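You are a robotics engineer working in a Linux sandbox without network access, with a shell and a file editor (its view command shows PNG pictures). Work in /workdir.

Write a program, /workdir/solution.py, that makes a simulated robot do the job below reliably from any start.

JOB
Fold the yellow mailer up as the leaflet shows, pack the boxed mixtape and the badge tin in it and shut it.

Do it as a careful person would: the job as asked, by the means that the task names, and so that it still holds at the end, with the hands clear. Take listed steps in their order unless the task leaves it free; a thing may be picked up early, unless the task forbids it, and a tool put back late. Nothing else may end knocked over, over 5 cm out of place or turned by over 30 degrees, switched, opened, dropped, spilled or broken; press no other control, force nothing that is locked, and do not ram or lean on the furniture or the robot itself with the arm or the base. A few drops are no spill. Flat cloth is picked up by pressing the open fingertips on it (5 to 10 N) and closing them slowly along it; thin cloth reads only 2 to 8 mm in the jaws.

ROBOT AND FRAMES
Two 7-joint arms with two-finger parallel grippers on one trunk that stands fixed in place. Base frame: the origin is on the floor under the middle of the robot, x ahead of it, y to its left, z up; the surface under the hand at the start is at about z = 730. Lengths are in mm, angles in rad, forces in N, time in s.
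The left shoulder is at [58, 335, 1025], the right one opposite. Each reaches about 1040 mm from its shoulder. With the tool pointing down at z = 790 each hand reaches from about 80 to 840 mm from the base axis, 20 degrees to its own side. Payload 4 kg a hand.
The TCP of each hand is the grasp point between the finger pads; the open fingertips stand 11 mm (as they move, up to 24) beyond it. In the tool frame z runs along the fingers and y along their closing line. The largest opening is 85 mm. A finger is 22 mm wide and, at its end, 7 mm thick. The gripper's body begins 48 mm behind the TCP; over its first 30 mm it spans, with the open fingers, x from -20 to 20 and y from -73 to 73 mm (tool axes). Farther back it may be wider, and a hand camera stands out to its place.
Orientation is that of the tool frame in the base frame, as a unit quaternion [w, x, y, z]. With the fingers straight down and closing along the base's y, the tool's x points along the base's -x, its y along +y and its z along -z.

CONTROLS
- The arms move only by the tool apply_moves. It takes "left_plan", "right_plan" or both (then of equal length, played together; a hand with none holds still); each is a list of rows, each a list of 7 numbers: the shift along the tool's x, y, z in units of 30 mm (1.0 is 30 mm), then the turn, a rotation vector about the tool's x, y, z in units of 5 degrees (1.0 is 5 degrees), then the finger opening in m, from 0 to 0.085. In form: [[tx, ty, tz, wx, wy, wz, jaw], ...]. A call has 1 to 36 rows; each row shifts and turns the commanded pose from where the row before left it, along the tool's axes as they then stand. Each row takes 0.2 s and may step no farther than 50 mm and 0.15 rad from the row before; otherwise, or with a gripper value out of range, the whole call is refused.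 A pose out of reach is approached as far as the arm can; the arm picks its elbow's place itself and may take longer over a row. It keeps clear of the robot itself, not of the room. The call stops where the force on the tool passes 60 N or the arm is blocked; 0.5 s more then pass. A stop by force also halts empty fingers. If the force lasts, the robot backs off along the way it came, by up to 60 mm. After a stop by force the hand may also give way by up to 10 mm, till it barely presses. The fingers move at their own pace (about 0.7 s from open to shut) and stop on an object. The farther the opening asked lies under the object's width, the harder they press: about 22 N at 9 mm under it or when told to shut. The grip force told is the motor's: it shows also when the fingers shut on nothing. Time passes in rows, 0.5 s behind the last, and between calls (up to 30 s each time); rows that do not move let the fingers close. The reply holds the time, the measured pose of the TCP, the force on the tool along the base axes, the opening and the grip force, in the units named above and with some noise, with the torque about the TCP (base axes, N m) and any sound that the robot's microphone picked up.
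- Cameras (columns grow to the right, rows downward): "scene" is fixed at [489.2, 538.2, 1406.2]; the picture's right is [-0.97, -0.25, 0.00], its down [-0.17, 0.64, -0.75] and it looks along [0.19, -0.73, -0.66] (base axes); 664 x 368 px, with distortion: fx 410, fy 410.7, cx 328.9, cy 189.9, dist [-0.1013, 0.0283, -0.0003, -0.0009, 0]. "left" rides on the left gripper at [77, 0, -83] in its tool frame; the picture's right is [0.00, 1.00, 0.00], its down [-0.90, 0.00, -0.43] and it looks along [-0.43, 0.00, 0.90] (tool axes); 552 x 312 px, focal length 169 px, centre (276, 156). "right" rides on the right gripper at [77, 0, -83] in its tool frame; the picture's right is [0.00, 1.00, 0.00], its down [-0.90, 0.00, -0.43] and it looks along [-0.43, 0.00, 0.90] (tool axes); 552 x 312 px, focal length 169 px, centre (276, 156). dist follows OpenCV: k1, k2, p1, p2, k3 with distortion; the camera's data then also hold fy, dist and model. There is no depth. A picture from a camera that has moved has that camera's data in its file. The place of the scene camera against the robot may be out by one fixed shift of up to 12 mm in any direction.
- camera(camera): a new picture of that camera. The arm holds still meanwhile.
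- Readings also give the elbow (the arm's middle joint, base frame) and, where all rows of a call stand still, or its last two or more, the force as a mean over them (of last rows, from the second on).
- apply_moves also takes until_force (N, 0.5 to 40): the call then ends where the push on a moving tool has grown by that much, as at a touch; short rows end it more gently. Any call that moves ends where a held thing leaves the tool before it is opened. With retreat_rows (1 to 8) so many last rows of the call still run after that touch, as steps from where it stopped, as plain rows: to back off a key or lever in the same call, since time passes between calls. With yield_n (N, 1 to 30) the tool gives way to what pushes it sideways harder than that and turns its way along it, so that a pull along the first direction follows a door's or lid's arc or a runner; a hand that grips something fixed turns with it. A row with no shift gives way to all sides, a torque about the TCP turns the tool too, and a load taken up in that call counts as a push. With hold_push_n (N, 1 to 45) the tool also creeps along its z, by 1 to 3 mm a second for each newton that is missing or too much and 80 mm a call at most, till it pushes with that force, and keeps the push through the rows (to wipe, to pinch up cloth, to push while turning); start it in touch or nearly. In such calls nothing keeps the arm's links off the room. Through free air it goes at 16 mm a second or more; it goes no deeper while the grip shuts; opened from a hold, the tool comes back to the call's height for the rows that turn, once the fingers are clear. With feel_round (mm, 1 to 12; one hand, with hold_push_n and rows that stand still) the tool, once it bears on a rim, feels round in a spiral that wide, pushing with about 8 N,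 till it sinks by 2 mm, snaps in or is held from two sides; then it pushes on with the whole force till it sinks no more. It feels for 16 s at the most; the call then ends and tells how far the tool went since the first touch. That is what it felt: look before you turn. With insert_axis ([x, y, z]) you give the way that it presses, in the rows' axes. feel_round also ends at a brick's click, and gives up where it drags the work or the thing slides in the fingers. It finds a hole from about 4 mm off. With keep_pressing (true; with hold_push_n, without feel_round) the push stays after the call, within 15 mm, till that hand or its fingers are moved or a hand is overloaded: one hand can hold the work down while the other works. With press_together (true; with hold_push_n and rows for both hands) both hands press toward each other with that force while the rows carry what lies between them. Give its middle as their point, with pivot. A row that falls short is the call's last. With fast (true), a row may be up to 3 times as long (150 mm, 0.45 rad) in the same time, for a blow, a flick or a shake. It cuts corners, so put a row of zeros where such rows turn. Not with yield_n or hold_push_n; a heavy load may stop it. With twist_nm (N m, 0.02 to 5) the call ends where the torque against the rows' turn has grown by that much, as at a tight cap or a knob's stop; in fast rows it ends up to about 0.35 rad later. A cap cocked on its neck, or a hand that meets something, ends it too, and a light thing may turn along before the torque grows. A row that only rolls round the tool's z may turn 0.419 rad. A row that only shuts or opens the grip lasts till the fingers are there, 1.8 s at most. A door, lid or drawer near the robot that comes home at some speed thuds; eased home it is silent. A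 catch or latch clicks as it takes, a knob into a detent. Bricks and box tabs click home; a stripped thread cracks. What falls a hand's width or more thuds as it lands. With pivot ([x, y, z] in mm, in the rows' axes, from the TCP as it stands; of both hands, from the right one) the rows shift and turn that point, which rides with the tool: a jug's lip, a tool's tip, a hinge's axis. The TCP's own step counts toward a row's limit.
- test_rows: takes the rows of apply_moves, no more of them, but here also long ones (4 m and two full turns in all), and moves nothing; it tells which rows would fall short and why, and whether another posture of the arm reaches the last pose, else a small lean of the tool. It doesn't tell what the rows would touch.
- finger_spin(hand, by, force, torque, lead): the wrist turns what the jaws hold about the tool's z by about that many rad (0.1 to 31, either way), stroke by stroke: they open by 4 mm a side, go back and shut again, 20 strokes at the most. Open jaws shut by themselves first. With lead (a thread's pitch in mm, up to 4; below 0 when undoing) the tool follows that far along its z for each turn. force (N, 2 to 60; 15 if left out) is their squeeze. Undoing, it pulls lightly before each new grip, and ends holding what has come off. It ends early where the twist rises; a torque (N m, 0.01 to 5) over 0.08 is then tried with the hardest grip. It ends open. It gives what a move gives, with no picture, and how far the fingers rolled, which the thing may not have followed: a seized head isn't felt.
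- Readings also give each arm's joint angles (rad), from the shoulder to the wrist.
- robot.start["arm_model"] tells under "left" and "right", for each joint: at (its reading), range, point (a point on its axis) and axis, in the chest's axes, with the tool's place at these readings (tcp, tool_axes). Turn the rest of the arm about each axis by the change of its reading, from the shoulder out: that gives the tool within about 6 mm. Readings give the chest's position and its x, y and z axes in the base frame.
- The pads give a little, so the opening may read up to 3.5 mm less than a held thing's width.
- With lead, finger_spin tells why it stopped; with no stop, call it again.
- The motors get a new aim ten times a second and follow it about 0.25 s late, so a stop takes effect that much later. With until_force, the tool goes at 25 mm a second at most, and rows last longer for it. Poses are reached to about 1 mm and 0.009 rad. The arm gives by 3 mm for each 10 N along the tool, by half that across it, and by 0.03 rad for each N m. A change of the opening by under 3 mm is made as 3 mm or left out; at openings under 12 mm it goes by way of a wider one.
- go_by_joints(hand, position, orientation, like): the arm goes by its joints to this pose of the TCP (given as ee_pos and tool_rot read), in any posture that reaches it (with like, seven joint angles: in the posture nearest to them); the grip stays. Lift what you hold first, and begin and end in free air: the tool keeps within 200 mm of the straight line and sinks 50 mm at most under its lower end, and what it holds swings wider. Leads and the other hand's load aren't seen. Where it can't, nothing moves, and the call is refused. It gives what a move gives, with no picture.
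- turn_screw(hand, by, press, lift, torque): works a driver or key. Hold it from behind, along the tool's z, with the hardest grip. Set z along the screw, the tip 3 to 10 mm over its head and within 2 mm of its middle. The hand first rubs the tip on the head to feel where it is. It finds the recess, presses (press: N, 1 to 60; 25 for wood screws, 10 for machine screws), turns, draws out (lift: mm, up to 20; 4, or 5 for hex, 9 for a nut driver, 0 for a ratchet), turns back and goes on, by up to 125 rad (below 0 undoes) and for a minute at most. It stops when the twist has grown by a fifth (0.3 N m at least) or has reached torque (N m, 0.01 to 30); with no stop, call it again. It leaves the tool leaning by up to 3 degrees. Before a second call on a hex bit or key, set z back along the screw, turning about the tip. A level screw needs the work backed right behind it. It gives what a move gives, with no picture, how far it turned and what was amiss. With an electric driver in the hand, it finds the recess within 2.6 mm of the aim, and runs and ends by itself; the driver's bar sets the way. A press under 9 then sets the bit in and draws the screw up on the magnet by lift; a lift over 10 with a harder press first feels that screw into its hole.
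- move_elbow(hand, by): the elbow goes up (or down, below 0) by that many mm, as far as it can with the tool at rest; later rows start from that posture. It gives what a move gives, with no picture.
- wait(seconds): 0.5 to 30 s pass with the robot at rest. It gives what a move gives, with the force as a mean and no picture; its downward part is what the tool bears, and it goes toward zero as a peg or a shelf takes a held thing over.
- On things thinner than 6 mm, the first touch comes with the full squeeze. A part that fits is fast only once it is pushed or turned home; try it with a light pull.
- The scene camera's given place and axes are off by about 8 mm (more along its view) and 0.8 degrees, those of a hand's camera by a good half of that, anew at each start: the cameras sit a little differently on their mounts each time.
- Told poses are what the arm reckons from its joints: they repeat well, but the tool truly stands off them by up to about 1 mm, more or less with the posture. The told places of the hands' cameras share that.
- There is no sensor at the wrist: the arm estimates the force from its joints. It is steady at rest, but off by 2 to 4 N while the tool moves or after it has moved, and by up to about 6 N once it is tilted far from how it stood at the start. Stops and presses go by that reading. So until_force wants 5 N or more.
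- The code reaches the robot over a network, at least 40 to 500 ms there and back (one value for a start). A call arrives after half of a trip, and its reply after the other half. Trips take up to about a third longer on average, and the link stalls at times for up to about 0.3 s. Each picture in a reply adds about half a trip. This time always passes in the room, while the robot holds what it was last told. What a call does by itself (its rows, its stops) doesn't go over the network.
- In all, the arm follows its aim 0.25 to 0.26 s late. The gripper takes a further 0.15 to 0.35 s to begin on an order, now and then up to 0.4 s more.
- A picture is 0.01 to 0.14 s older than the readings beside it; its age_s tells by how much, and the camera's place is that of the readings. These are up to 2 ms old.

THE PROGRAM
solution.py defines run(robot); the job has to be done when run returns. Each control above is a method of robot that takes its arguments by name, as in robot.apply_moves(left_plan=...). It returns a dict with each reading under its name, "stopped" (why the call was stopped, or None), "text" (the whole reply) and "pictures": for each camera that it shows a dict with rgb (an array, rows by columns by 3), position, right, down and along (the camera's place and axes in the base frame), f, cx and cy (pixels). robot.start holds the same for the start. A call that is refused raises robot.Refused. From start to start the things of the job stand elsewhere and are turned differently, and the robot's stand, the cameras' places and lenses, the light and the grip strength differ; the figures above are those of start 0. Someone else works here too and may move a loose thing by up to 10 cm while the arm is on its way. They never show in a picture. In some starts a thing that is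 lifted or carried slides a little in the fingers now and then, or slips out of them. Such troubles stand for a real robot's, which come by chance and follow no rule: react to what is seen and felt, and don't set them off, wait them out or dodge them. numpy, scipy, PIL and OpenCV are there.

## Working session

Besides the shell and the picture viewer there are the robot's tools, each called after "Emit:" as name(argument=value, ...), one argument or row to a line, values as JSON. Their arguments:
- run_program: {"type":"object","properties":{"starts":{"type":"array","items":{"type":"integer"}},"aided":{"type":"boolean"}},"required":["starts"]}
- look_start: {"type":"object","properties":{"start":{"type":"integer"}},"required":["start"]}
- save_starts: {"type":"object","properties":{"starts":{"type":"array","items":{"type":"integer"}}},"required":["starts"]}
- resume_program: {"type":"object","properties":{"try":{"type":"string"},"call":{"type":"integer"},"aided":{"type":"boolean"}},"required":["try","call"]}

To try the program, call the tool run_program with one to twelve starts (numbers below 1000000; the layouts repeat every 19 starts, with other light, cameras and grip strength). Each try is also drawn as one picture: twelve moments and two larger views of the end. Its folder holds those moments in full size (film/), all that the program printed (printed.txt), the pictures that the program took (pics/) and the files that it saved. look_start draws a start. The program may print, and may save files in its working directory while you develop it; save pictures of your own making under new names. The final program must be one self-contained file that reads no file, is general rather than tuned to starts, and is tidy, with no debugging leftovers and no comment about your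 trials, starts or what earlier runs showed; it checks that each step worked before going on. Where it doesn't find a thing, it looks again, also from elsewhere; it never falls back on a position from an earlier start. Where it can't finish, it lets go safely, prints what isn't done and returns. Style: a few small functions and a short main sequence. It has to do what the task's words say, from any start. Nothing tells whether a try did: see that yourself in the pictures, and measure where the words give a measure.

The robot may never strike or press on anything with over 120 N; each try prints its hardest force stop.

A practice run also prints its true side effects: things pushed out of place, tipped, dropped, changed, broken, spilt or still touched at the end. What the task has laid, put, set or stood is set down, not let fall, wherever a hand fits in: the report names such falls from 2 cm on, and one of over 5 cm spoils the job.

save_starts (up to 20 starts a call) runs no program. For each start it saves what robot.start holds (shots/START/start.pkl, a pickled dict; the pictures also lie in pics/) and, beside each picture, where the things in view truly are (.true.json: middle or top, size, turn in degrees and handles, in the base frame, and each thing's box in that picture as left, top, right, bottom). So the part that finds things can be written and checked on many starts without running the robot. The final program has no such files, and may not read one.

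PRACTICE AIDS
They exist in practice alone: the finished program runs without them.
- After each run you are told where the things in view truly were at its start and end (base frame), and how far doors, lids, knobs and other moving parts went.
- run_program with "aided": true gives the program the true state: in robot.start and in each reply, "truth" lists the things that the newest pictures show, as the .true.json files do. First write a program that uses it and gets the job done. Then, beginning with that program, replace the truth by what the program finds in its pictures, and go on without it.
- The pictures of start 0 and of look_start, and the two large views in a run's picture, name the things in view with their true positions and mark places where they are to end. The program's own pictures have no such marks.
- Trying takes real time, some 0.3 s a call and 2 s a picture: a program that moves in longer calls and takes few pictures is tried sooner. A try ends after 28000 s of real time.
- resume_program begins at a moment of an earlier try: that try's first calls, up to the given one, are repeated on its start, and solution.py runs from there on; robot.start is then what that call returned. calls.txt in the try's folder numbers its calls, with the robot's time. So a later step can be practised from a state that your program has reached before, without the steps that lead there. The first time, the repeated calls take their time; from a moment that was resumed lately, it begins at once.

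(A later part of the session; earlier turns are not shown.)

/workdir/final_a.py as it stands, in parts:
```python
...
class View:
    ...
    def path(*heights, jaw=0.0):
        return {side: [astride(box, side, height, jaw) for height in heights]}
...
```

View /workdir/mont.png

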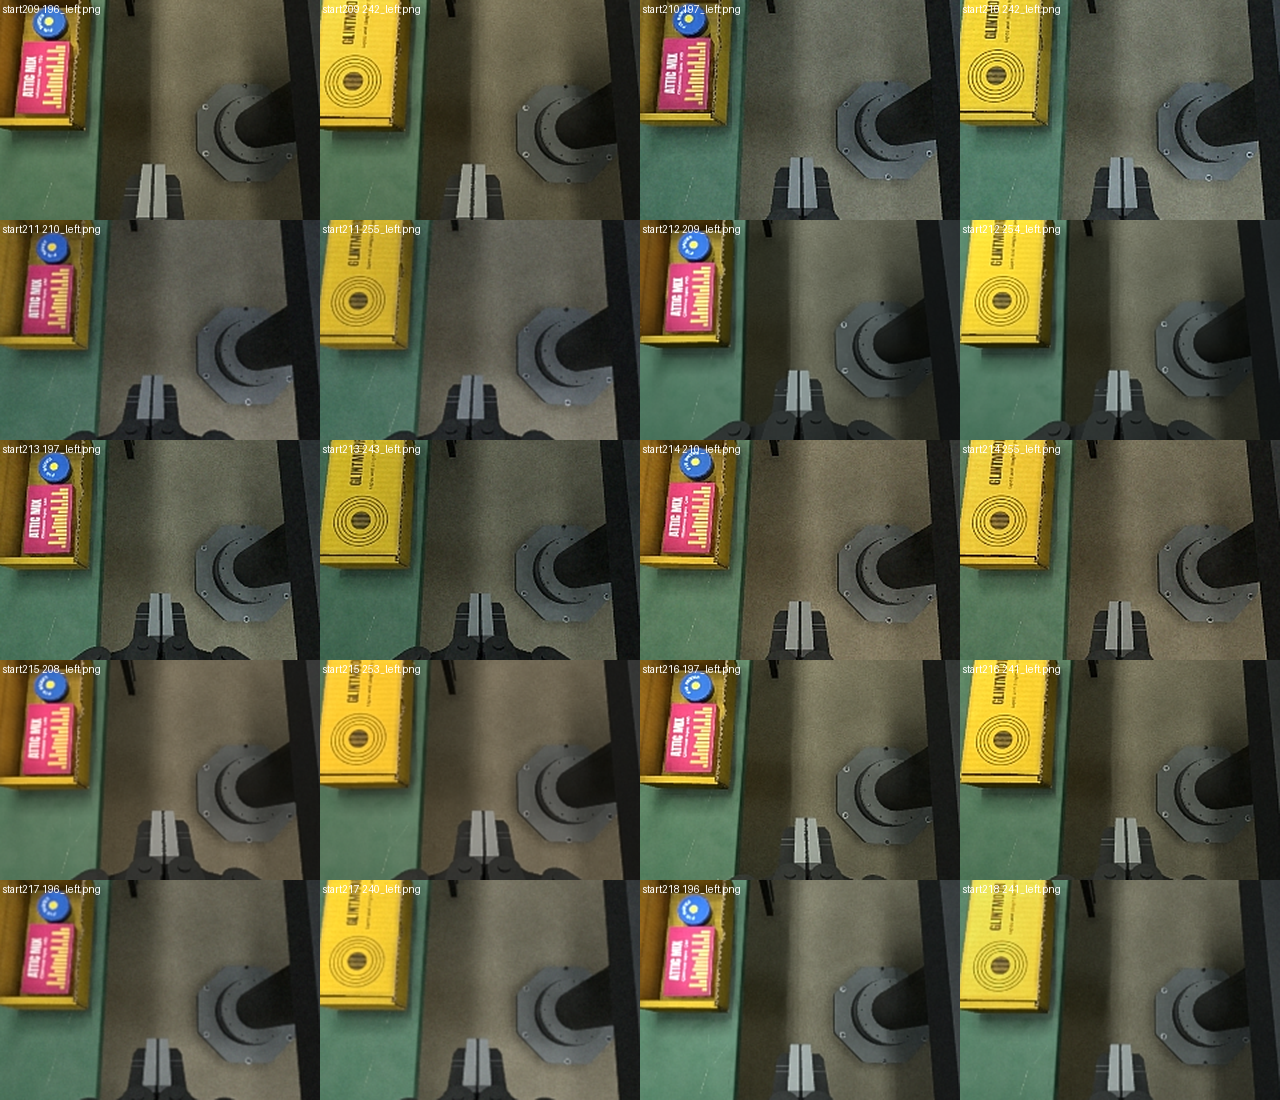

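Emit:
run_program(
  starts=[219,220,221,222,223,224,225,226,227],
)

```text
start 219: the program ran to its end; ended at 475 s after 222 calls; force stops 0; side effects: none; picture: runs/057_start219/film.png
truly, at the start (base frame, mm): yellow mailer middle [597.0, -98.0, 731.0], turned -87.0 degrees; boxed mixtape middle [690.0, 230.0, 764.0], turned -59.0 degrees; yellow mailer inside top [601.0, -97.0, 733.0], turned -87.0 degrees; badge tin middle [811.0, -270.0, 740.0], turned -78.0 degrees; yellow mailer right front ear middle [529.0, -224.0, 731.0], turned to -0.0 degrees (shut 90.0, open 0.0); yellow mailer right outer wall middle [605.0, -225.0, 731.0], turned to 0.0 degrees (shut 90.0, open 0.0); yellow mailer right wall top middle [606.0, -253.0, 731.0], turned to 0.0 degrees (shut 90.0, open 0.0); yellow mailer right inner wall middle [608.0, -281.0, 731.0], turned to 0.0 degrees (shut 90.0, open 0.0); yellow mailer front wall middle [521.0, -102.0, 731.0], turned to 0.0 degrees (shut 90.0, open 0.0); yellow mailer right back ear middle [680.0, -216.0, 731.0], turned to 0.0 degrees (shut 90.0, open 0.0); yellow mailer back wall middle [674.0, -93.0, 731.0], turned to -0.0 degrees (shut 90.0, open 0.0); yellow mailer left front ear middle [515.0, 20.0, 731.0], turned to -0.0 degrees (shut 90.0, open 0.0); yellow mailer right lid wing middle [757.0, -198.0, 731.0], turned to 0.0 degrees (shut 90.0, open 0.0); yellow mailer left outer wall middle [590.0, 30.0, 731.0], turned to 0.0 degrees (shut 90.0, open 0.0); yellow mailer lid middle [749.0, -89.0, 731.0], turned to -0.0 degrees (shut 90.0, open 0.0); yellow mailer left wall top middle [588.0, 58.0, 731.0], turned to 0.0 degrees (shut 90.0, open 0.0)
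truly, at the end (base frame, mm): yellow mailer inside top [563.0, -1.0, 733.0], turned -90.0 degrees; yellow mailer right wall top middle [559.0, -102.0, 780.0], turned to 92.5 degrees (shut 90.0, open 0.0); yellow mailer left wall top middle [558.0, 99.0, 780.0], turned to 91.4 degrees (shut 90.0, open 0.0); yellow mailer right outer wall middle [559.0, -105.0, 756.0], turned to 89.4 degrees (shut 90.0, open 0.0); yellow mailer left outer wall middle [558.0, 102.0, 756.0], turned to 89.4 degrees (shut 90.0, open 0.0); yellow mailer right lid wing middle [559.0, -93.0, 761.0], turned to 89.5 degrees (shut 90.0, open 0.0); yellow mailer right inner wall middle [559.0, -98.0, 756.0], turned to 86.7 degrees (shut 90.0, open 0.0); yellow mailer left lid wing middle [558.0, 90.0, 761.0], turned to 92.7 degrees (shut 90.0, open 0.0); yellow mailer lid middle [559.0, -1.0, 779.0], turned to 90.8 degrees (shut 90.0, open 0.0); yellow mailer tuck flap middle [509.0, -2.0, 756.0], turned to 88.7 degrees (shut 90.0, open 0.0); yellow mailer front wall middle [506.0, -2.0, 756.0], turned to 89.1 degrees (shut 90.0, open 0.0); yellow mailer back wall middle [611.0, -1.0, 756.0], turned to 91.4 degrees (shut 90.0, open 0.0)
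truly, parts that move: yellow mailer right front ear turns from 90 (shut) to 0 (open) degrees: -0 at the start, -65.1 to 165.2 on the way, 89.4 at the end; yellow mailer right outer wall turns from 90 (shut) to 0 (open) degrees: 0 at the start, 0 to 90.6 on the way, 89.4 at the end; yellow mailer right wall top turns from 90 (shut) to 0 (open) degrees: 0 at the start, 0 to 94 on the way, 92.5 at the end; yellow mailer right inner wall turns from 90 (shut) to 0 (open) degrees: 0 at the start, 0 to 109.3 on the way, 86.7 at the end; yellow mailer front wall turns from 90 (shut) to 0 (open) degrees: 0 at the start, -0.9 to 156.7 on the way, 89.1 at the end; yellow mailer right back ear turns from 90 (shut) to 0 (open) degrees: 0 at the start, -51.4 to 160.9 on the way, 89.5 at the end; yellow mailer back wall turns from 90 (shut) to 0 (open) degrees: -0 at the start, -0.4 to 152.5 on the way, 91.4 at the end; yellow mailer left front ear turns from 90 (shut) to 0 (open) degrees: -0 at the start, -65.1 to 167.9 on the way, 89.4 at the end

start 220: the program ran to its end; ended at 202 s after 95 calls; force stops 1, the hardest at 63 N; side effects: none; picture: runs/057_start220/film.png
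truly, at the start (base frame, mm): yellow mailer middle [602.0, -96.0, 731.0], turned -81.0 degrees; boxed mixtape middle [692.0, 231.0, 764.0], turned -63.0 degrees; yellow mailer inside top [606.0, -95.0, 733.0], turned -81.0 degrees; badge tin middle [694.0, -392.0, 740.0], turned -82.0 degrees; yellow mailer right front ear middle [546.0, -229.0, 731.0], turned to -0.0 degrees (shut 90.0, open 0.0); yellow mailer right inner wall middle [630.0, -277.0, 731.0], turned to 0.0 degrees (shut 90.0, open 0.0); yellow mailer right wall top middle [626.0, -250.0, 731.0], turned to 0.0 degrees (shut 90.0, open 0.0); yellow mailer left inner wall middle [573.0, 85.0, 731.0], turned to 0.0 degrees (shut 90.0, open 0.0); yellow mailer right outer wall middle [622.0, -222.0, 731.0], turned to 0.0 degrees (shut 90.0, open 0.0); yellow mailer left wall top middle [577.0, 58.0, 731.0], turned to 0.0 degrees (shut 90.0, open 0.0); yellow mailer left outer wall middle [582.0, 31.0, 731.0], turned to 0.0 degrees (shut 90.0, open 0.0); yellow mailer left front ear middle [508.0, 13.0, 731.0], turned to -0.0 degrees (shut 90.0, open 0.0); yellow mailer left back ear middle [657.0, 37.0, 731.0], turned to 0.0 degrees (shut 90.0, open 0.0); yellow mailer right back ear middle [696.0, -205.0, 731.0], turned to 0.0 degrees (shut 90.0, open 0.0); yellow mailer front wall middle [526.0, -108.0, 731.0], turned to 0.0 degrees (shut 90.0, open 0.0); yellow mailer left lid wing middle [736.0, 36.0, 731.0], turned to 0.0 degrees (shut 90.0, open 0.0)
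truly, at the end (base frame, mm): yellow mailer middle [523.0, -7.0, 731.0], turned -95.0 degrees; boxed mixtape middle [665.0, 383.0, 738.0], turned -87.0 degrees; yellow mailer inside top [527.0, -7.0, 733.0], turned -95.0 degrees; yellow mailer right lid wing middle [564.0, -120.0, 833.0], turned to 1.4 degrees (shut 90.0, open 0.0); yellow mailer left lid wing middle [585.0, 98.0, 833.0], turned to -0.4 degrees (shut 90.0, open 0.0); yellow mailer right wall top middle [513.0, -106.0, 780.0], turned to 92.0 degrees (shut 90.0, open 0.0); yellow mailer left inner wall middle [540.0, 176.0, 732.0], turned to -0.0 degrees (shut 90.0, open 0.0); yellow mailer tuck flap middle [574.0, -12.0, 903.0], turned to -1.1 degrees (shut 90.0, open 0.0); yellow mailer right outer wall middle [513.0, -110.0, 756.0], turned to 89.4 degrees (shut 90.0, open 0.0); yellow mailer left wall top middle [538.0, 149.0, 732.0], turned to 0.0 degrees (shut 90.0, open 0.0); yellow mailer right inner wall middle [514.0, -102.0, 756.0], turned to 87.2 degrees (shut 90.0, open 0.0); yellow mailer left front ear middle [501.0, 105.0, 755.0], turned to 67.3 degrees (shut 90.0, open 0.0); yellow mailer left back ear middle [563.0, 95.0, 755.0], turned to 76.6 degrees (shut 90.0, open 0.0); yellow mailer left outer wall middle [535.0, 121.0, 732.0], turned to 0.1 degrees (shut 90.0, open 0.0); yellow mailer lid middle [574.0, -11.0, 831.0], turned to 1.2 degrees (shut 90.0, open 0.0); yellow mailer back wall middle [575.0, -12.0, 756.0], turned to 89.8 degrees (shut 90.0, open 0.0)
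truly, parts that move: yellow mailer right front ear turns from 90 (shut) to 0 (open) degrees: -0 at the start, -68.1 to 164.1 on the way, 89.4 at the end; yellow mailer right inner wall turns from 90 (shut) to 0 (open) degrees: 0 at the start, 0 to 110.2 on the way, 87.2 at the end; yellow mailer right wall top turns from 90 (shut) to 0 (open) degrees: 0 at the start, 0 to 93.6 on the way, 92 at the end; yellow mailer left inner wall turns from 90 (shut) to 0 (open) degrees: 0 at the start, 0 to 0 on the way, -0 at the end; yellow mailer right outer wall turns from 90 (shut) to 0 (open) degrees: 0 at the start, 0 to 90.5 on the way, 89.4 at the end; yellow mailer left wall top turns from 90 (shut) to 0 (open) degrees: 0 at the start, 0 to 0.1 on the way, 0 at the end; yellow mailer left outer wall turns from 90 (shut) to 0 (open) degrees: 0 at the start, 0 to 0.2 on the way, 0.1 at the end; yellow mailer left front ear turns from 90 (shut) to 0 (open) degrees: -0 at the start, -68.1 to 161.7 on the way, 67.3 at the end
Stopped: stopped in row 7 (left hand): the force on the tool passed its limit at 63 N (the readings are from after the stop); the commanded pose is now the measured one. Not done: fold the mailer, pack the mixtape, pack the badge tin, shut the mailer.

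start 221: the program ran to its end; ended at 437 s after 224 calls; force stops 0; side effects: none; picture: runs/057_start221/film.png
truly, at the start (base frame, mm): yellow mailer middle [608.0, -48.0, 731.0], turned -109.0 degrees; boxed mixtape middle [788.0, 155.0, 764.0], turned -94.0 degrees; yellow mailer inside top [612.0, -49.0, 733.0], turned -109.0 degrees; badge tin middle [786.0, -362.0, 740.0], turned -113.0 degrees; yellow mailer right inner wall middle [548.0, -221.0, 731.0], turned to 0.0 degrees (shut 90.0, open 0.0); yellow mailer right wall top middle [557.0, -195.0, 731.0], turned to 0.0 degrees (shut 90.0, open 0.0); yellow mailer right outer wall middle [566.0, -169.0, 731.0], turned to 0.0 degrees (shut 90.0, open 0.0); yellow mailer right back ear middle [639.0, -189.0, 731.0], turned to 0.0 degrees (shut 90.0, open 0.0); yellow mailer right front ear middle [496.0, -138.0, 731.0], turned to -0.0 degrees (shut 90.0, open 0.0); yellow mailer right lid wing middle [717.0, -202.0, 731.0], turned to 0.0 degrees (shut 90.0, open 0.0); yellow mailer back wall middle [681.0, -74.0, 731.0], turned to -0.0 degrees (shut 90.0, open 0.0); yellow mailer front wall middle [536.0, -23.0, 731.0], turned to 0.0 degrees (shut 90.0, open 0.0); yellow mailer lid middle [752.0, -98.0, 731.0], turned to -0.0 degrees (shut 90.0, open 0.0)
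truly, at the end (base frame, mm): yellow mailer inside top [562.0, -1.0, 733.0], turned -89.0 degrees; yellow mailer right wall top middle [560.0, -102.0, 780.0], turned to 92.7 degrees (shut 90.0, open 0.0); yellow mailer left wall top middle [556.0, 99.0, 780.0], turned to 91.5 degrees (shut 90.0, open 0.0); yellow mailer right outer wall middle [560.0, -105.0, 756.0], turned to 89.4 degrees (shut 90.0, open 0.0); yellow mailer left outer wall middle [556.0, 102.0, 756.0], turned to 89.4 degrees (shut 90.0, open 0.0); yellow mailer right lid wing middle [560.0, -94.0, 761.0], turned to 88.6 degrees (shut 90.0, open 0.0); yellow mailer right inner wall middle [560.0, -98.0, 756.0], turned to 86.5 degrees (shut 90.0, open 0.0); yellow mailer left lid wing middle [556.0, 90.0, 761.0], turned to 90.9 degrees (shut 90.0, open 0.0); yellow mailer lid middle [559.0, -2.0, 779.0], turned to 90.4 degrees (shut 90.0, open 0.0); yellow mailer tuck flap middle [508.0, -3.0, 756.0], turned to 89.1 degrees (shut 90.0, open 0.0); yellow mailer front wall middle [506.0, -3.0, 756.0], turned to 89.2 degrees (shut 90.0, open 0.0); yellow mailer back wall middle [610.0, 0.0, 756.0], turned to 91.3 degrees (shut 90.0, open 0.0)
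truly, parts that move: yellow mailer right inner wall turns from 90 (shut) to 0 (open) degrees: 0 at the start, 0 to 108.9 on the way, 86.5 at the end; yellow mailer right wall top turns from 90 (shut) to 0 (open) degrees: 0 at the start, 0 to 94.1 on the way, 92.7 at the end; yellow mailer right outer wall turns from 90 (shut) to 0 (open) degrees: 0 at the start, 0 to 90.6 on the way, 89.4 at the end; yellow mailer right back ear turns from 90 (shut) to 0 (open) degrees: 0 at the start, -51.1 to 162.8 on the way, 89.5 at the end; yellow mailer right front ear turns from 90 (shut) to 0 (open) degrees: -0 at the start, -68.1 to 163.7 on the way, 89.4 at the end; yellow mailer right lid wing turns from 90 (shut) to 0 (open) degrees: 0 at the start, -0.1 to 163.2 on the way, 88.6 at the end; yellow mailer back wall turns from 90 (shut) to 0 (open) degrees: -0 at the start, -0.4 to 152.4 on the way, 91.3 at the end; yellow mailer front wall turns from 90 (shut) to 0 (open) degrees: 0 at the start, -0.8 to 157.6 on the way, 89.2 at the end

start 222: the program ran to its end; ended at 496 s after 262 calls; force stops 0; side effects: none; picture: runs/057_start222/film.png
truly, at the start (base frame, mm): yellow mailer middle [624.0, -3.0, 731.0], turned -103.0 degrees; boxed mixtape middle [741.0, 224.0, 764.0], turned -82.0 degrees; yellow mailer inside top [628.0, -4.0, 733.0], turned -103.0 degrees; badge tin middle [744.0, -261.0, 740.0], turned -84.0 degrees; yellow mailer left front ear middle [577.0, 133.0, 731.0], turned to -0.0 degrees (shut 90.0, open 0.0); yellow mailer left inner wall middle [665.0, 175.0, 731.0], turned to 0.0 degrees (shut 90.0, open 0.0); yellow mailer left wall top middle [659.0, 149.0, 731.0], turned to 0.0 degrees (shut 90.0, open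 0.0); yellow mailer left outer wall middle [652.0, 122.0, 731.0], turned to 0.0 degrees (shut 90.0, open 0.0); yellow mailer right inner wall middle [583.0, -182.0, 731.0], turned to 0.0 degrees (shut 90.0, open 0.0); yellow mailer right wall top middle [589.0, -155.0, 731.0], turned to 0.0 degrees (shut 90.0, open 0.0); yellow mailer right front ear middle [523.0, -106.0, 731.0], turned to -0.0 degrees (shut 90.0, open 0.0); yellow mailer front wall middle [549.0, 14.0, 731.0], turned to 0.0 degrees (shut 90.0, open 0.0); yellow mailer right outer wall middle [595.0, -128.0, 731.0], turned to 0.0 degrees (shut 90.0, open 0.0); yellow mailer left back ear middle [725.0, 100.0, 731.0], turned to 0.0 degrees (shut 90.0, open 0.0); yellow mailer right back ear middle [670.0, -139.0, 731.0], turned to 0.0 degrees (shut 90.0, open 0.0); yellow mailer right lid wing middle [749.0, -144.0, 731.0], turned to 0.0 degrees (shut 90.0, open 0.0)
truly, at the end (base frame, mm): yellow mailer inside top [561.0, 1.0, 733.0], turned -90.0 degrees; yellow mailer left wall top middle [558.0, 101.0, 780.0], turned to 92.4 degrees (shut 90.0, open 0.0); yellow mailer right wall top middle [557.0, -99.0, 780.0], turned to 92.5 degrees (shut 90.0, open 0.0); yellow mailer left outer wall middle [558.0, 105.0, 756.0], turned to 89.4 degrees (shut 90.0, open 0.0); yellow mailer right outer wall middle [557.0, -102.0, 756.0], turned to 89.4 degrees (shut 90.0, open 0.0); yellow mailer left lid wing middle [558.0, 93.0, 762.0], turned to 89.3 degrees (shut 90.0, open 0.0); yellow mailer right lid wing middle [556.0, -91.0, 761.0], turned to 88.6 degrees (shut 90.0, open 0.0); yellow mailer right inner wall middle [557.0, -95.0, 756.0], turned to 86.6 degrees (shut 90.0, open 0.0); yellow mailer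 lid middle [558.0, 1.0, 779.0], turned to 90.2 degrees (shut 90.0, open 0.0); yellow mailer tuck flap middle [508.0, 1.0, 756.0], turned to 89.3 degrees (shut 90.0, open 0.0); yellow mailer front wall middle [505.0, 1.0, 756.0], turned to 89.0 degrees (shut 90.0, open 0.0); yellow mailer back wall middle [609.0, 1.0, 756.0], turned to 91.4 degrees (shut 90.0, open 0.0)
truly, parts that move: yellow mailer left front ear turns from 90 (shut) to 0 (open) degrees: -0 at the start, -64.1 to 168.7 on the way, 89.4 at the end; yellow mailer left inner wall turns from 90 (shut) to 0 (open) degrees: 0 at the start, 0 to 107.6 on the way, 86.8 at the end; yellow mailer left wall top turns from 90 (shut) to 0 (open) degrees: 0 at the start, 0 to 94 on the way, 92.4 at the end; yellow mailer left outer wall turns from 90 (shut) to 0 (open) degrees: 0 at the start, 0 to 90.6 on the way, 89.4 at the end; yellow mailer right inner wall turns from 90 (shut) to 0 (open) degrees: 0 at the start, 0 to 107.1 on the way, 86.6 at the end; yellow mailer right wall top turns from 90 (shut) to 0 (open) degrees: 0 at the start, -0.1 to 94.1 on the way, 92.5 at the end; yellow mailer right front ear turns from 90 (shut) to 0 (open) degrees: -0 at the start, -64.1 to 166.9 on the way, 89.4 at the end; yellow mailer front wall turns from 90 (shut) to 0 (open) degrees: 0 at the start, -0.9 to 156.4 on the way, 89 at the end

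start 223: the program ran to its end; ended at 440 s after 211 calls; force stops 0; side effects: none; picture: runs/057_start223/film.png
truly, at the start (base frame, mm): yellow mailer middle [592.0, -153.0, 731.0], turned -106.0 degrees; boxed mixtape middle [754.0, 142.0, 764.0], turned -115.0 degrees; yellow mailer inside top [596.0, -154.0, 733.0], turned -106.0 degrees; badge tin middle [696.0, -424.0, 740.0], turned -87.0 degrees; yellow mailer left front ear middle [553.0, -15.0, 731.0], turned to -0.0 degrees (shut 90.0, open 0.0); yellow mailer left inner wall middle [642.0, 23.0, 731.0], turned to 0.0 degrees (shut 90.0, open 0.0); yellow mailer left wall top middle [635.0, -3.0, 731.0], turned to 0.0 degrees (shut 90.0, open 0.0); yellow mailer right inner wall middle [542.0, -329.0, 731.0], turned to 0.0 degrees (shut 90.0, open 0.0); yellow mailer left outer wall middle [627.0, -30.0, 731.0], turned to 0.0 degrees (shut 90.0, open 0.0); yellow mailer right wall top middle [550.0, -303.0, 731.0], turned to 0.0 degrees (shut 90.0, open 0.0); yellow mailer right front ear middle [486.0, -250.0, 731.0], turned to -0.0 degrees (shut 90.0, open 0.0); yellow mailer right outer wall middle [557.0, -276.0, 731.0], turned to 0.0 degrees (shut 90.0, open 0.0); yellow mailer left back ear middle [698.0, -56.0, 731.0], turned to 0.0 degrees (shut 90.0, open 0.0); yellow mailer right back ear middle [631.0, -292.0, 731.0], turned to 0.0 degrees (shut 90.0, open 0.0); yellow mailer front wall middle [518.0, -132.0, 731.0], turned to 0.0 degrees (shut 90.0, open 0.0); yellow mailer right lid wing middle [710.0, -300.0, 731.0], turned to 0.0 degrees (shut 90.0, open 0.0)
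truly, at the end (base frame, mm): yellow mailer inside top [565.0, 2.0, 733.0], turned -89.0 degrees; yellow mailer left wall top middle [560.0, 103.0, 780.0], turned to 92.1 degrees (shut 90.0, open 0.0); yellow mailer right wall top middle [562.0, -98.0, 780.0], turned to 92.6 degrees (shut 90.0, open 0.0); yellow mailer left outer wall middle [560.0, 106.0, 756.0], turned to 89.4 degrees (shut 90.0, open 0.0); yellow mailer left lid wing middle [560.0, 95.0, 761.0], turned to 88.6 degrees (shut 90.0, open 0.0); yellow mailer right outer wall middle [562.0, -101.0, 756.0], turned to 89.4 degrees (shut 90.0, open 0.0); yellow mailer left inner wall middle [560.0, 99.0, 756.0], turned to 87.0 degrees (shut 90.0, open 0.0); yellow mailer right lid wing middle [562.0, -89.0, 761.0], turned to 91.1 degrees (shut 90.0, open 0.0); yellow mailer right inner wall middle [562.0, -94.0, 756.0], turned to 86.6 degrees (shut 90.0, open 0.0); yellow mailer lid middle [561.0, 2.0, 779.0], turned to 90.4 degrees (shut 90.0, open 0.0); yellow mailer tuck flap middle [511.0, 2.0, 756.0], turned to 89.1 degrees (shut 90.0, open 0.0); yellow mailer front wall middle [508.0, 2.0, 756.0], turned to 89.0 degrees (shut 90.0, open 0.0); yellow mailer back wall middle [613.0, 3.0, 756.0], turned to 91.5 degrees (shut 90.0, open 0.0)
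truly, parts that move: yellow mailer left front ear turns from 90 (shut) to 0 (open) degrees: -0 at the start, -66.2 to 168.2 on the way, 89.4 at the end; yellow mailer left inner wall turns from 90 (shut) to 0 (open) degrees: 0 at the start, 0 to 110 on the way, 87 at the end; yellow mailer left wall top turns from 90 (shut) to 0 (open) degrees: 0 at the start, 0 to 93.8 on the way, 92.1 at the end; yellow mailer right inner wall turns from 90 (shut) to 0 (open) degrees: 0 at the start, 0 to 104.2 on the way, 86.6 at the end; yellow mailer left outer wall turns from 90 (shut) to 0 (open) degrees: 0 at the start, 0 to 90.6 on the way, 89.4 at the end; yellow mailer right wall top turns from 90 (shut) to 0 (open) degrees: 0 at the start, -0.1 to 93.9 on the way, 92.6 at the end; yellow mailer right front ear turns from 90 (shut) to 0 (open) degrees: -0 at the start, -66.2 to 164 on the way, 89.4 at the end; yellow mailer right outer wall turns from 90 (shut) to 0 (open) degrees: 0 at the start, 0 to 90.6 on the way, 89.4 at the end

start 224: the program ran to its end; ended at 433 s after 223 calls; force stops 0; side effects: none; picture: runs/057_start224/film.png
truly, at the start (base frame, mm): yellow mailer middle [592.0, -72.0, 731.0], turned -95.0 degrees; boxed mixtape middle [755.0, 284.0, 764.0], turned -61.0 degrees; yellow mailer inside top [596.0, -73.0, 733.0], turned -95.0 degrees; badge tin middle [788.0, -279.0, 740.0], turned -115.0 degrees; yellow mailer right front ear middle [507.0, -189.0, 731.0], turned to -0.0 degrees (shut 90.0, open 0.0); yellow mailer right inner wall middle [578.0, -255.0, 731.0], turned to 0.0 degrees (shut 90.0, open 0.0); yellow mailer right wall top middle [580.0, -228.0, 731.0], turned to 0.0 degrees (shut 90.0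, open 0.0); yellow mailer right outer wall middle [582.0, -200.0, 731.0], turned to 0.0 degrees (shut 90.0, open 0.0); yellow mailer right back ear middle [658.0, -201.0, 731.0], turned to 0.0 degrees (shut 90.0, open 0.0); yellow mailer front wall middle [516.0, -66.0, 731.0], turned to 0.0 degrees (shut 90.0, open 0.0); yellow mailer back wall middle [669.0, -78.0, 731.0], turned to -0.0 degrees (shut 90.0, open 0.0); yellow mailer right lid wing middle [737.0, -194.0, 731.0], turned to 0.0 degrees (shut 90.0, open 0.0); yellow mailer left front ear middle [527.0, 56.0, 731.0], turned to -0.0 degrees (shut 90.0, open 0.0); yellow mailer lid middle [744.0, -84.0, 731.0], turned to -0.0 degrees (shut 90.0, open 0.0); yellow mailer left outer wall middle [602.0, 55.0, 731.0], turned to 0.0 degrees (shut 90.0, open 0.0); yellow mailer left back ear middle [677.0, 44.0, 731.0], turned to 0.0 degrees (shut 90.0, open 0.0)
truly, at the end (base frame, mm): yellow mailer inside top [564.0, 2.0, 733.0], turned -89.0 degrees; yellow mailer left wall top middle [559.0, 103.0, 780.0], turned to 91.5 degrees (shut 90.0, open 0.0); yellow mailer right wall top middle [561.0, -98.0, 780.0], turned to 92.8 degrees (shut 90.0, open 0.0); yellow mailer left outer wall middle [559.0, 106.0, 756.0], turned to 89.4 degrees (shut 90.0, open 0.0); yellow mailer left lid wing middle [558.0, 94.0, 761.0], turned to 90.4 degrees (shut 90.0, open 0.0); yellow mailer right outer wall middle [561.0, -101.0, 756.0], turned to 89.4 degrees (shut 90.0, open 0.0); yellow mailer right lid wing middle [561.0, -89.0, 761.0], turned to 90.5 degrees (shut 90.0, open 0.0); yellow mailer right inner wall middle [561.0, -94.0, 756.0], turned to 86.4 degrees (shut 90.0, open 0.0); yellow mailer lid middle [560.0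, 2.0, 779.0], turned to 90.3 degrees (shut 90.0, open 0.0); yellow mailer tuck flap middle [510.0, 2.0, 756.0], turned to 89.2 degrees (shut 90.0, open 0.0); yellow mailer front wall middle [507.0, 2.0, 756.0], turned to 89.0 degrees (shut 90.0, open 0.0); yellow mailer back wall middle [612.0, 3.0, 756.0], turned to 91.5 degrees (shut 90.0, open 0.0)
truly, parts that move: yellow mailer right front ear turns from 90 (shut) to 0 (open) degrees: -0 at the start, -64.9 to 165.6 on the way, 89.4 at the end; yellow mailer right inner wall turns from 90 (shut) to 0 (open) degrees: 0 at the start, 0 to 109.9 on the way, 86.4 at the end; yellow mailer right wall top turns from 90 (shut) to 0 (open) degrees: 0 at the start, 0 to 94.3 on the way, 92.8 at the end; yellow mailer right outer wall turns from 90 (shut) to 0 (open) degrees: 0 at the start, 0 to 90.6 on the way, 89.4 at the end; yellow mailer right back ear turns from 90 (shut) to 0 (open) degrees: 0 at the start, -50.3 to 161.3 on the way, 89.5 at the end; yellow mailer front wall turns from 90 (shut) to 0 (open) degrees: 0 at the start, -0.9 to 156.7 on the way, 89 at the end; yellow mailer back wall turns from 90 (shut) to 0 (open) degrees: -0 at the start, -0.5 to 152.2 on the way, 91.5 at the end; yellow mailer right lid wing turns from 90 (shut) to 0 (open) degrees: 0 at the start, 0 to 164 on the way, 90.5 at the end

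start 225: the program ran to its end; ended at 419 s after 212 calls; force stops 0; side effects: none; picture: runs/057_start225/film.png
truly, at the start (base frame, mm): yellow mailer middle [632.0, -134.0, 731.0], turned -97.0 degrees; boxed mixtape middle [764.0, 164.0, 764.0], turned -118.0 degrees; yellow mailer inside top [636.0, -134.0, 733.0], turned -97.0 degrees; badge tin middle [759.0, -337.0, 740.0], turned -94.0 degrees
truly, at the end (base frame, mm): yellow mailer inside top [571.0, 0.0, 733.0], turned -90.0 degrees; yellow mailer left wall top middle [567.0, 100.0, 780.0], turned to 91.6 degrees (shut 90.0, open 0.0); yellow mailer right wall top middle [567.0, -100.0, 780.0], turned to 92.8 degrees (shut 90.0, open 0.0); yellow mailer left outer wall middle [567.0, 104.0, 756.0], turned to 89.4 degrees (shut 90.0, open 0.0); yellow mailer right outer wall middle [567.0, -103.0, 756.0], turned to 89.4 degrees (shut 90.0, open 0.0); yellow mailer left lid wing middle [567.0, 93.0, 761.0], turned to 88.6 degrees (shut 90.0, open 0.0); yellow mailer right lid wing middle [566.0, -92.0, 761.0], turned to 88.4 degrees (shut 90.0, open 0.0); yellow mailer left inner wall middle [567.0, 96.0, 756.0], turned to 87.6 degrees (shut 90.0, open 0.0); yellow mailer right inner wall middle [567.0, -96.0, 756.0], turned to 86.6 degrees (shut 90.0, open 0.0); yellow mailer lid middle [567.0, 0.0, 779.0], turned to 90.4 degrees (shut 90.0, open 0.0); yellow mailer tuck flap middle [517.0, 0.0, 756.0], turned to 89.1 degrees (shut 90.0, open 0.0); yellow mailer front wall middle [514.0, 0.0, 756.0], turned to 89.1 degrees (shut 90.0, open 0.0); yellow mailer back wall middle [619.0, 0.0, 756.0], turned to 91.4 degrees (shut 90.0, open 0.0)
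truly, parts that move: yellow mailer left front ear turns from 90 (shut) to 0 (open) degrees: -0 at the start, -66.3 to 166 on the way, 89.4 at the end; yellow mailer left inner wall turns from 90 (shut) to 0 (open) degrees: 0 at the start, 0 to 107.7 on the way, 87.6 at the end; yellow mailer left wall top turns from 90 (shut) to 0 (open) degrees: 0 at the start, 0 to 93.3 on the way, 91.6 at the end; yellow mailer left outer wall turns from 90 (shut) to 0 (open) degrees: 0 at the start, 0 to 90.6 on the way, 89.4 at the end; yellow mailer left back ear turns from 90 (shut) to 0 (open) degrees: 0 at the start, -46 to 161 on the way, 89.5 at the end; yellow mailer front wall turns from 90 (shut) to 0 (open) degrees: 0 at the start, -0.9 to 157.1 on the way, 89.1 at the end; yellow mailer right front ear turns from 90 (shut) to 0 (open) degrees: -0 at the start, -66.3 to 166.2 on the way, 89.4 at the end; yellow mailer right outer wall turns from 90 (shut) to 0 (open) degrees: 0 at the start, 0 to 90.6 on the way, 89.4 at the end

start 226: the program ran to its end; ended at 424 s after 211 calls; force stops 0; side effects: none; picture: runs/057_start226/film.png
truly, at the start (base frame, mm): yellow mailer middle [635.0, -36.0, 731.0], turned -60.0 degrees; boxed mixtape middle [747.0, 250.0, 764.0], turned -87.0 degrees; yellow mailer inside top [639.0, -34.0, 733.0], turned -60.0 degrees; badge tin middle [643.0, -360.0, 740.0], turned -83.0 degrees; yellow mailer right front ear middle [630.0, -180.0, 731.0], turned to -0.0 degrees (shut 90.0, open 0.0); yellow mailer right wall top middle [713.0, -172.0, 731.0], turned to 0.0 degrees (shut 90.0, open 0.0); yellow mailer right inner wall middle [726.0, -195.0, 731.0], turned to 0.0 degrees (shut 90.0, open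 0.0); yellow mailer right outer wall middle [699.0, -147.0, 731.0], turned to 0.0 degrees (shut 90.0, open 0.0); yellow mailer front wall middle [569.0, -74.0, 731.0], turned to 0.0 degrees (shut 90.0, open 0.0); yellow mailer right back ear middle [762.0, -105.0, 731.0], turned to 0.0 degrees (shut 90.0, open 0.0); yellow mailer back wall middle [702.0, 2.0, 731.0], turned to -0.0 degrees (shut 90.0, open 0.0); yellow mailer left front ear middle [509.0, 33.0, 731.0], turned to -0.0 degrees (shut 90.0, open 0.0); yellow mailer right lid wing middle [823.0, -55.0, 731.0], turned to 0.0 degrees (shut 90.0, open 0.0); yellow mailer left outer wall middle [572.0, 75.0, 731.0], turned to 0.0 degrees (shut 90.0, open 0.0); yellow mailer left wall top middle [558.0, 99.0, 731.0], turned to 0.0 degrees (shut 90.0, open 0.0); yellow mailer lid middle [768.0, 39.0, 731.0], turned to -0.0 degrees (shut 90.0, open 0.0)
truly, at the end (base frame, mm): yellow mailer inside top [560.0, 1.0, 733.0], turned -90.0 degrees; yellow mailer left wall top middle [557.0, 102.0, 780.0], turned to 92.2 degrees (shut 90.0, open 0.0); yellow mailer right wall top middle [556.0, -99.0, 780.0], turned to 92.7 degrees (shut 90.0, open 0.0); yellow mailer left outer wall middle [557.0, 105.0, 756.0], turned to 89.4 degrees (shut 90.0, open 0.0); yellow mailer right outer wall middle [556.0, -102.0, 756.0], turned to 89.4 degrees (shut 90.0, open 0.0); yellow mailer left lid wing middle [557.0, 94.0, 761.0], turned to 89.0 degrees (shut 90.0, open 0.0); yellow mailer right lid wing middle [556.0, -91.0, 761.0], turned to 88.4 degrees (shut 90.0, open 0.0); yellow mailer right inner wall middle [556.0, -95.0, 756.0], turned to 86.7 degrees (shut 90.0, open 0.0); yellow mailer lid middle [557.0, 1.0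, 778.0], turned to 91.1 degrees (shut 90.0, open 0.0); yellow mailer front wall middle [503.0, 2.0, 756.0], turned to 89.1 degrees (shut 90.0, open 0.0); yellow mailer back wall middle [608.0, 1.0, 756.0], turned to 91.4 degrees (shut 90.0, open 0.0)
truly, parts that move: yellow mailer right front ear turns from 90 (shut) to 0 (open) degrees: -0 at the start, -66.2 to 166 on the way, 89.4 at the end; yellow mailer right wall top turns from 90 (shut) to 0 (open) degrees: 0 at the start, -0.1 to 93.8 on the way, 92.7 at the end; yellow mailer right inner wall turns from 90 (shut) to 0 (open) degrees: 0 at the start, 0 to 109.7 on the way, 86.7 at the end; yellow mailer right outer wall turns from 90 (shut) to 0 (open) degrees: 0 at the start, 0 to 90.6 on the way, 89.4 at the end; yellow mailer front wall turns from 90 (shut) to 0 (open) degrees: 0 at the start, -1 to 157.1 on the way, 89.1 at the end; yellow mailer right back ear turns from 90 (shut) to 0 (open) degrees: 0 at the start, -51.8 to 160.4 on the way, 89.5 at the end; yellow mailer back wall turns from 90 (shut) to 0 (open) degrees: -0 at the start, -0.4 to 152.6 on the way, 91.4 at the end; yellow mailer left front ear turns from 90 (shut) to 0 (open) degrees: -0 at the start, -66.2 to 167.9 on the way, 89.4 at the end

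start 227: the program ran to its end; ended at 498 s after 222 calls; force stops 0; side effects: none; picture: runs/057_start227/film.png
truly, at the start (base frame, mm): yellow mailer middle [628.0, 31.0, 731.0], turned -92.0 degrees; boxed mixtape middle [604.0, 289.0, 764.0], turned -55.0 degrees; yellow mailer inside top [632.0, 31.0, 733.0], turned -92.0 degrees; badge tin middle [822.0, -286.0, 740.0], turned -93.0 degrees; yellow mailer left inner wall middle [635.0, 214.0, 731.0], turned to 0.0 degrees (shut 90.0, open 0.0); yellow mailer left wall top middle [634.0, 187.0, 731.0], turned to 0.0 degrees (shut 90.0, open 0.0); yellow mailer left front ear middle [557.0, 157.0, 731.0], turned to -0.0 degrees (shut 90.0, open 0.0); yellow mailer left outer wall middle [633.0, 159.0, 731.0], turned to 0.0 degrees (shut 90.0, open 0.0); yellow mailer right inner wall middle [621.0, -152.0, 731.0], turned to 0.0 degrees (shut 90.0, open 0.0); yellow mailer right front ear middle [548.0, -88.0, 731.0], turned to -0.0 degrees (shut 90.0, open 0.0); yellow mailer left back ear middle [708.0, 151.0, 731.0], turned to 0.0 degrees (shut 90.0, open 0.0); yellow mailer right wall top middle [622.0, -124.0, 731.0], turned to 0.0 degrees (shut 90.0, open 0.0); yellow mailer right outer wall middle [623.0, -97.0, 731.0], turned to 0.0 degrees (shut 90.0, open 0.0); yellow mailer front wall middle [551.0, 34.0, 731.0], turned to 0.0 degrees (shut 90.0, open 0.0); yellow mailer left lid wing middle [786.0, 135.0, 731.0], turned to 0.0 degrees (shut 90.0, open 0.0); yellow mailer right back ear middle [699.0, -94.0, 731.0], turned to 0.0 degrees (shut 90.0, open 0.0)
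truly, at the end (base frame, mm): yellow mailer inside top [562.0, -2.0, 733.0], turned -88.0 degrees; yellow mailer right wall top middle [560.0, -102.0, 780.0], turned to 92.4 degrees (shut 90.0, open 0.0); yellow mailer left wall top middle [555.0, 99.0, 780.0], turned to 92.2 degrees (shut 90.0, open 0.0); yellow mailer right outer wall middle [561.0, -105.0, 756.0], turned to 89.4 degrees (shut 90.0, open 0.0); yellow mailer left outer wall middle [555.0, 102.0, 756.0], turned to 89.4 degrees (shut 90.0, open 0.0); yellow mailer right lid wing middle [560.0, -94.0, 761.0], turned to 90.1 degrees (shut 90.0, open 0.0); yellow mailer right inner wall middle [560.0, -98.0, 756.0], turned to 86.7 degrees (shut 90.0, open 0.0); yellow mailer left lid wing middle [555.0, 91.0, 761.0], turned to 88.9 degrees (shut 90.0, open 0.0); yellow mailer lid middle [558.0, -2.0, 779.0], turned to 90.6 degrees (shut 90.0, open 0.0); yellow mailer front wall middle [505.0, -3.0, 756.0], turned to 89.0 degrees (shut 90.0, open 0.0); yellow mailer back wall middle [609.0, 0.0, 756.0], turned to 91.5 degrees (shut 90.0, open 0.0)
truly, parts that move: yellow mailer left inner wall turns from 90 (shut) to 0 (open) degrees: 0 at the start, 0 to 105 on the way, 86.9 at the end; yellow mailer left wall top turns from 90 (shut) to 0 (open) degrees: 0 at the start, 0 to 93.8 on the way, 92.2 at the end; yellow mailer left front ear turns from 90 (shut) to 0 (open) degrees: -0 at the start, -62.2 to 169 on the way, 89.4 at the end; yellow mailer left outer wall turns from 90 (shut) to 0 (open) degrees: 0 at the start, 0 to 90.6 on the way, 89.4 at the end; yellow mailer right inner wall turns from 90 (shut) to 0 (open) degrees: 0 at the start, 0 to 109.4 on the way, 86.7 at the end; yellow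 mailer right front ear turns from 90 (shut) to 0 (open) degrees: -0 at the start, -62.2 to 165.7 on the way, 89.4 at the end; yellow mailer left back ear turns from 90 (shut) to 0 (open) degrees: 0 at the start, -46.1 to 160.9 on the way, 89.5 at the end; yellow mailer right wall top turns from 90 (shut) to 0 (open) degrees: 0 at the start, 0 to 94.1 on the way, 92.4 at the end
```

```bash
cd /workdir && ls *.png | head -80; ls *.py | tr '\n' ' '; cat rs.py; cat sub.py; cat lg.sh; cat sm.py
```

```text
mont.png
ag.py col.py e1.py e2.py e3.py edge.py fake.py final_a.py geo.py kin.py lib.py mont.py pkd.py rect.py reg.py rs.py sm.py solution.py sub.py t1.py t10.py t11.py t12.py t13.py t14.py t2.py t3.py t4.py t5.py t6.py t7.py t8.py t9.py vc.py ve.py vf.py vg.py vg2.py vk.py vm.py vm2.py vm3.py vo.py vq.py vq2.py vr.py vt.py vx.py vz.py vz2.py """rs.py run call testfile : builds solution.py with ST = the state before call+1"""
import sys,os
st=[l.split(' ',1)[1] for l in open(f'runs/{sys.argv[1]}/states.txt') if l.split(' ',1)[0]==sys.argv[2]][-1]
open('/tmp/st.py','w').write('ST='+st); os.system('./mk.sh /tmp/st.py '+sys.argv[3])
def sub(f,a,b):
    f='/workdir/src/'+f+'.py'; s=open(f).read(); assert s.count(a)==1,(f,a,s.count(a)); open(f,'w').write(s.replace(a,b))
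#!/bin/bash
# lg.sh run from to
awk -v a=$2 -v b=$3 '$1>=a && $1<=b' runs/$1/log.txt | sed -e 's/stopped in row \([0-9]*\) ([a-z]* hand): the force on the tool changed.*/TOUCH r\1/' -e 's/np.int64//g' -e 's/  */ /g' -e 's/<[a-z_]*//' | cut -c1-200
import glob,re,sys
for f in sorted(sum([glob.glob(f'runs/{a}*/log.txt') for a in sys.argv[1:]],[])):
    L=open(f).read().split('\n'); out=[]
    for l in L:
        m=re.search(r'moved \[\s*(\S+)\s+(\S+)\s+(\S+)\s*\]',l)
        if m and (max(abs(float(m[1])),abs(float(m[2])))>7 or abs(float(m[3]))>4.5): out.append('%s %s'%(l.split()[0]+l.split()[2][7:],' '.join(m.groups())))
        if 'BOX' in l and 'None' in l: out.append(l.split()[0]+' boxNone')
        if 'BOX' in l and re.search(r': \(?(np\.)?int64|: np',l): out.append(l.split()[0]+' sprung')
        if 'THING' in l and 'None (' in l: out.append(l.split()[0]+' thingNone')
        if 'left the tool' in l and re.search('put_in|close_on|lay_down',l): out.append(l.split()[0]+' SLIP')
    c=lambda k: sum(k in l for l in L)
    print(f[5:-8],'slide',c(' slide_blank<')//4,'ears',c(' fold_ears<')//4,'close',c(' close_on<'),'drag',c(' drag<'),'latch',c(' latch_wall')//6,'click',c('heard'),'shut',c(' shut_lid<'),out)
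```

```bash
cd /workdir; tail -22 runs/057_start220/calls.txt | cut -c1-260; ls runs/057_start220/pics | grep png | tr '\n' ' '; echo; grep -n "camera" runs/057_start222/calls.txt | cut -c1-60 | awk -F: '{print $2}' | tr '\n' ';' | cut -c1-3000
```

```text
74 154.3 s apply_moves
75 157.3 s apply_moves
76 157.4 s camera
77 159.5 s apply_moves
78 163.7 s apply_moves
79 165.2 s apply_moves
80 166.8 s apply_moves
81 170.6 s apply_moves
82 170.7 s camera
83 176.5 s apply_moves
84 178.1 s apply_moves
85 182.1 s apply_moves
86 183.7 s apply_moves
87 186.5 s apply_moves
88 186.6 s camera
89 189.1 s apply_moves
90 191.3 s apply_moves
91 192.9 s apply_moves
92 195.3 s apply_moves
93 197.1 s apply_moves
94 198.7 s apply_moves
95 201.6 s apply_moves
000_left.png 000_right.png 000_scene.png 005_left.png 006_right.png 008_left.png 009_right.png 013_left.png 015_left.png 028_left.png 030_left.png 031_right.png 038_left.png 039_right.png 054_left.png 068_right.png 076_right.png 081_right.png 098_right.png 105_left.png 113_left.png 
4 6.1 s camera;5 6.5 s camera;7 10.4 s camera;8 10.8 s camera;11 17.7 s camera;13 19.4 s camera;23 39.9 s camera;25 42.5 s camera;27 45.6 s camera;28 46.0 s camera;33 54.4 s camera;34 54.8 s camera;45 81.2 s camera;55 107.3 s camera;61 125.2 s camera;65 140.1 s camera;77 169.5 s camera;83 182.9 s camera;89 200.5 s camera;101 231.6 s camera;104 237.3 s camera;105 237.7 s camera;111 249.5 s camera;112 249.9 s camera;117 257.3 s camera;119 260.1 s camera;121 261.9 s camera;123 263.6 s camera;131 278.2 s camera;133 279.7 s camera;135 282.0 s camera;137 284.7 s camera;139 287.8 s camera;141 290.1 s camera;143 291.7 s camera;150 303.8 s camera;152 305.8 s camera;154 307.5 s camera;162 320.9 s camera;164 322.3 s camera;166 324.0 s camera;168 326.3 s camera;170 328.3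 s camera;172 329.9 s camera;182 349.2 s camera;184 350.6 s camera;187 355.7 s camera;188 356.0 s camera;193 363.5 s camera;195 366.3 s camera;197 368.3 s camera;199 370.0 s camera;209 389.6 s camera;211 391.8 s camera;214 395.7 s camera;215 396.1 s camera;223 414.4 s camera;224 414.8 s camera;232 439.1 s camera;233 439.5 s camera;241 461.9 s camera;242 462.3 s camera;247 470.5 s camera;255 486.7 s camera;256 487.1 s camera;
```

View /workdir/runs/057_start220/film.png

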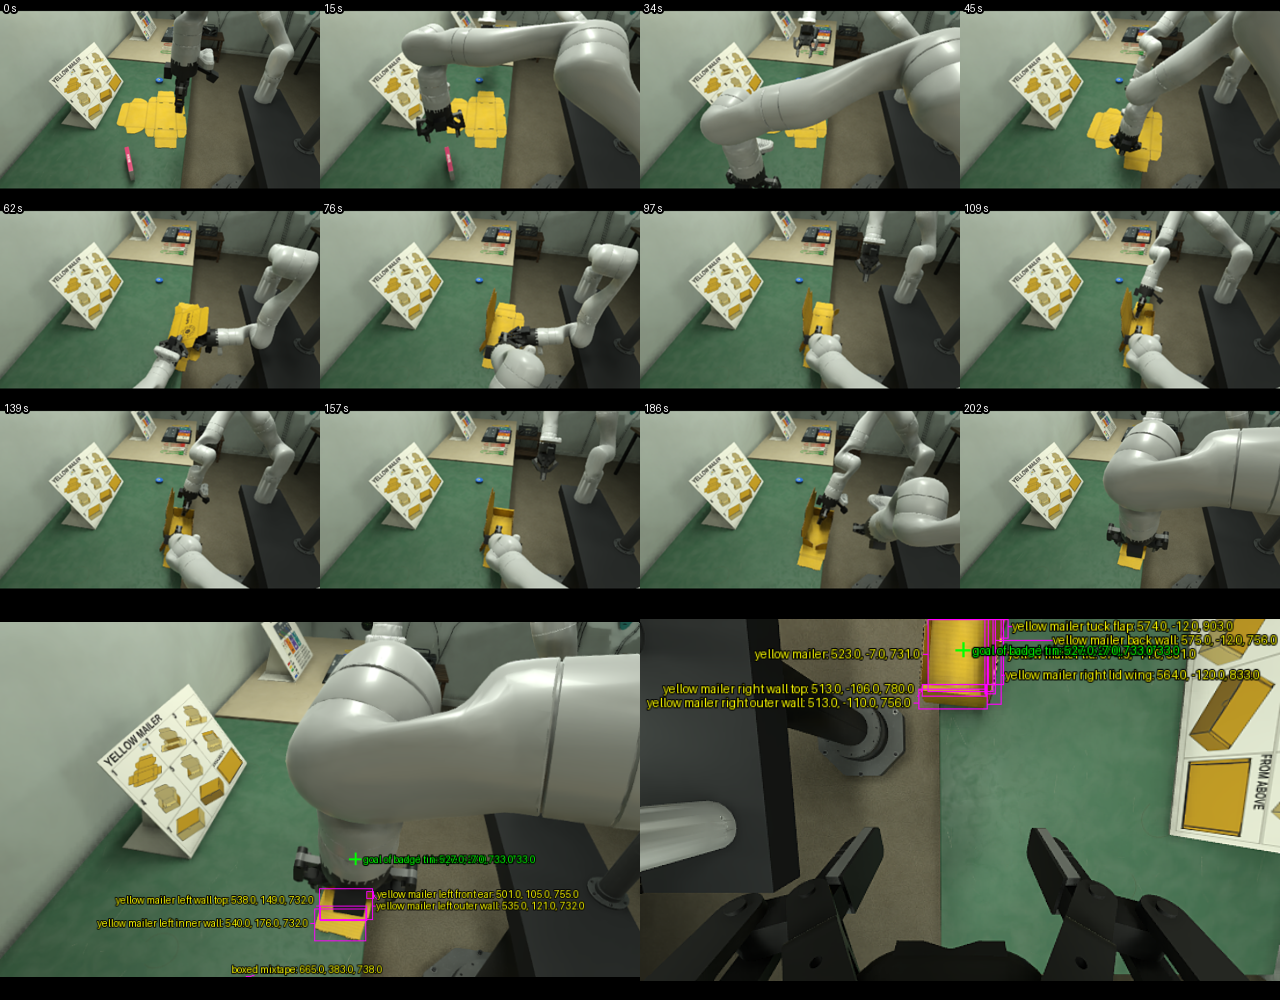

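```bash
cd /workdir && cat > strip.py <<'E'
import sys,glob,os
from PIL import Image,ImageDraw
d,a,b=sys.argv[1],int(sys.argv[2]),int(sys.argv[3])
P=[p for p in sorted(glob.glob('runs/%s/pics/*.png'%d)) if a<=int(os.path.basename(p)[:3])<=b]
cols=4; W,H=368,208; im=Image.new('RGB',(W*cols,H*((len(P)+cols-1)//cols)))
for k,p in enumerate(P):
    x=Image.open(p).convert('RGB').resize((W,H),Image.LANCZOS); ImageDraw.Draw(x).text((3,3),os.path.basename(p),fill='white'); im.paste(x,(k%cols*W,k//cols*H))
im.save('mont.png'); print(len(P))
E
ls runs/057_start222/pics | grep png | tr '\n' ' '; python strip.py 057_start222 140 222
```

```text
000_left.png 000_right.png 000_scene.png 005_left.png 006_right.png 008_left.png 009_right.png 013_left.png 015_left.png 028_left.png 030_right.png 033_left.png 034_right.png 041_left.png 042_right.png 057_left.png 071_right.png 079_right.png 084_right.png 099_right.png 107_left.png 114_left.png 129_left.png 132_left.png 133_right.png 140_left.png 141_right.png 146_left.png 149_left.png 151_left.png 153_left.png 162_left.png 164_left.png 166_left.png 168_left.png 170_left.png 173_left.png 175_left.png 182_left.png 185_left.png 187_left.png 195_left.png 198_left.png 200_left.png 202_left.png 204_left.png 206_left.png 217_left.png 219_left.png 222_left.png 223_right.png 229_right.png 231_right.png 233_right.png 235_right.png 246_right.png 248_right.png 251_left.png 252_right.png 261_left.png 262_right.png 271_left.png 272_right.png 281_left.png 282_right.png 287_left.png 296_left.png 297_right.png 25
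```

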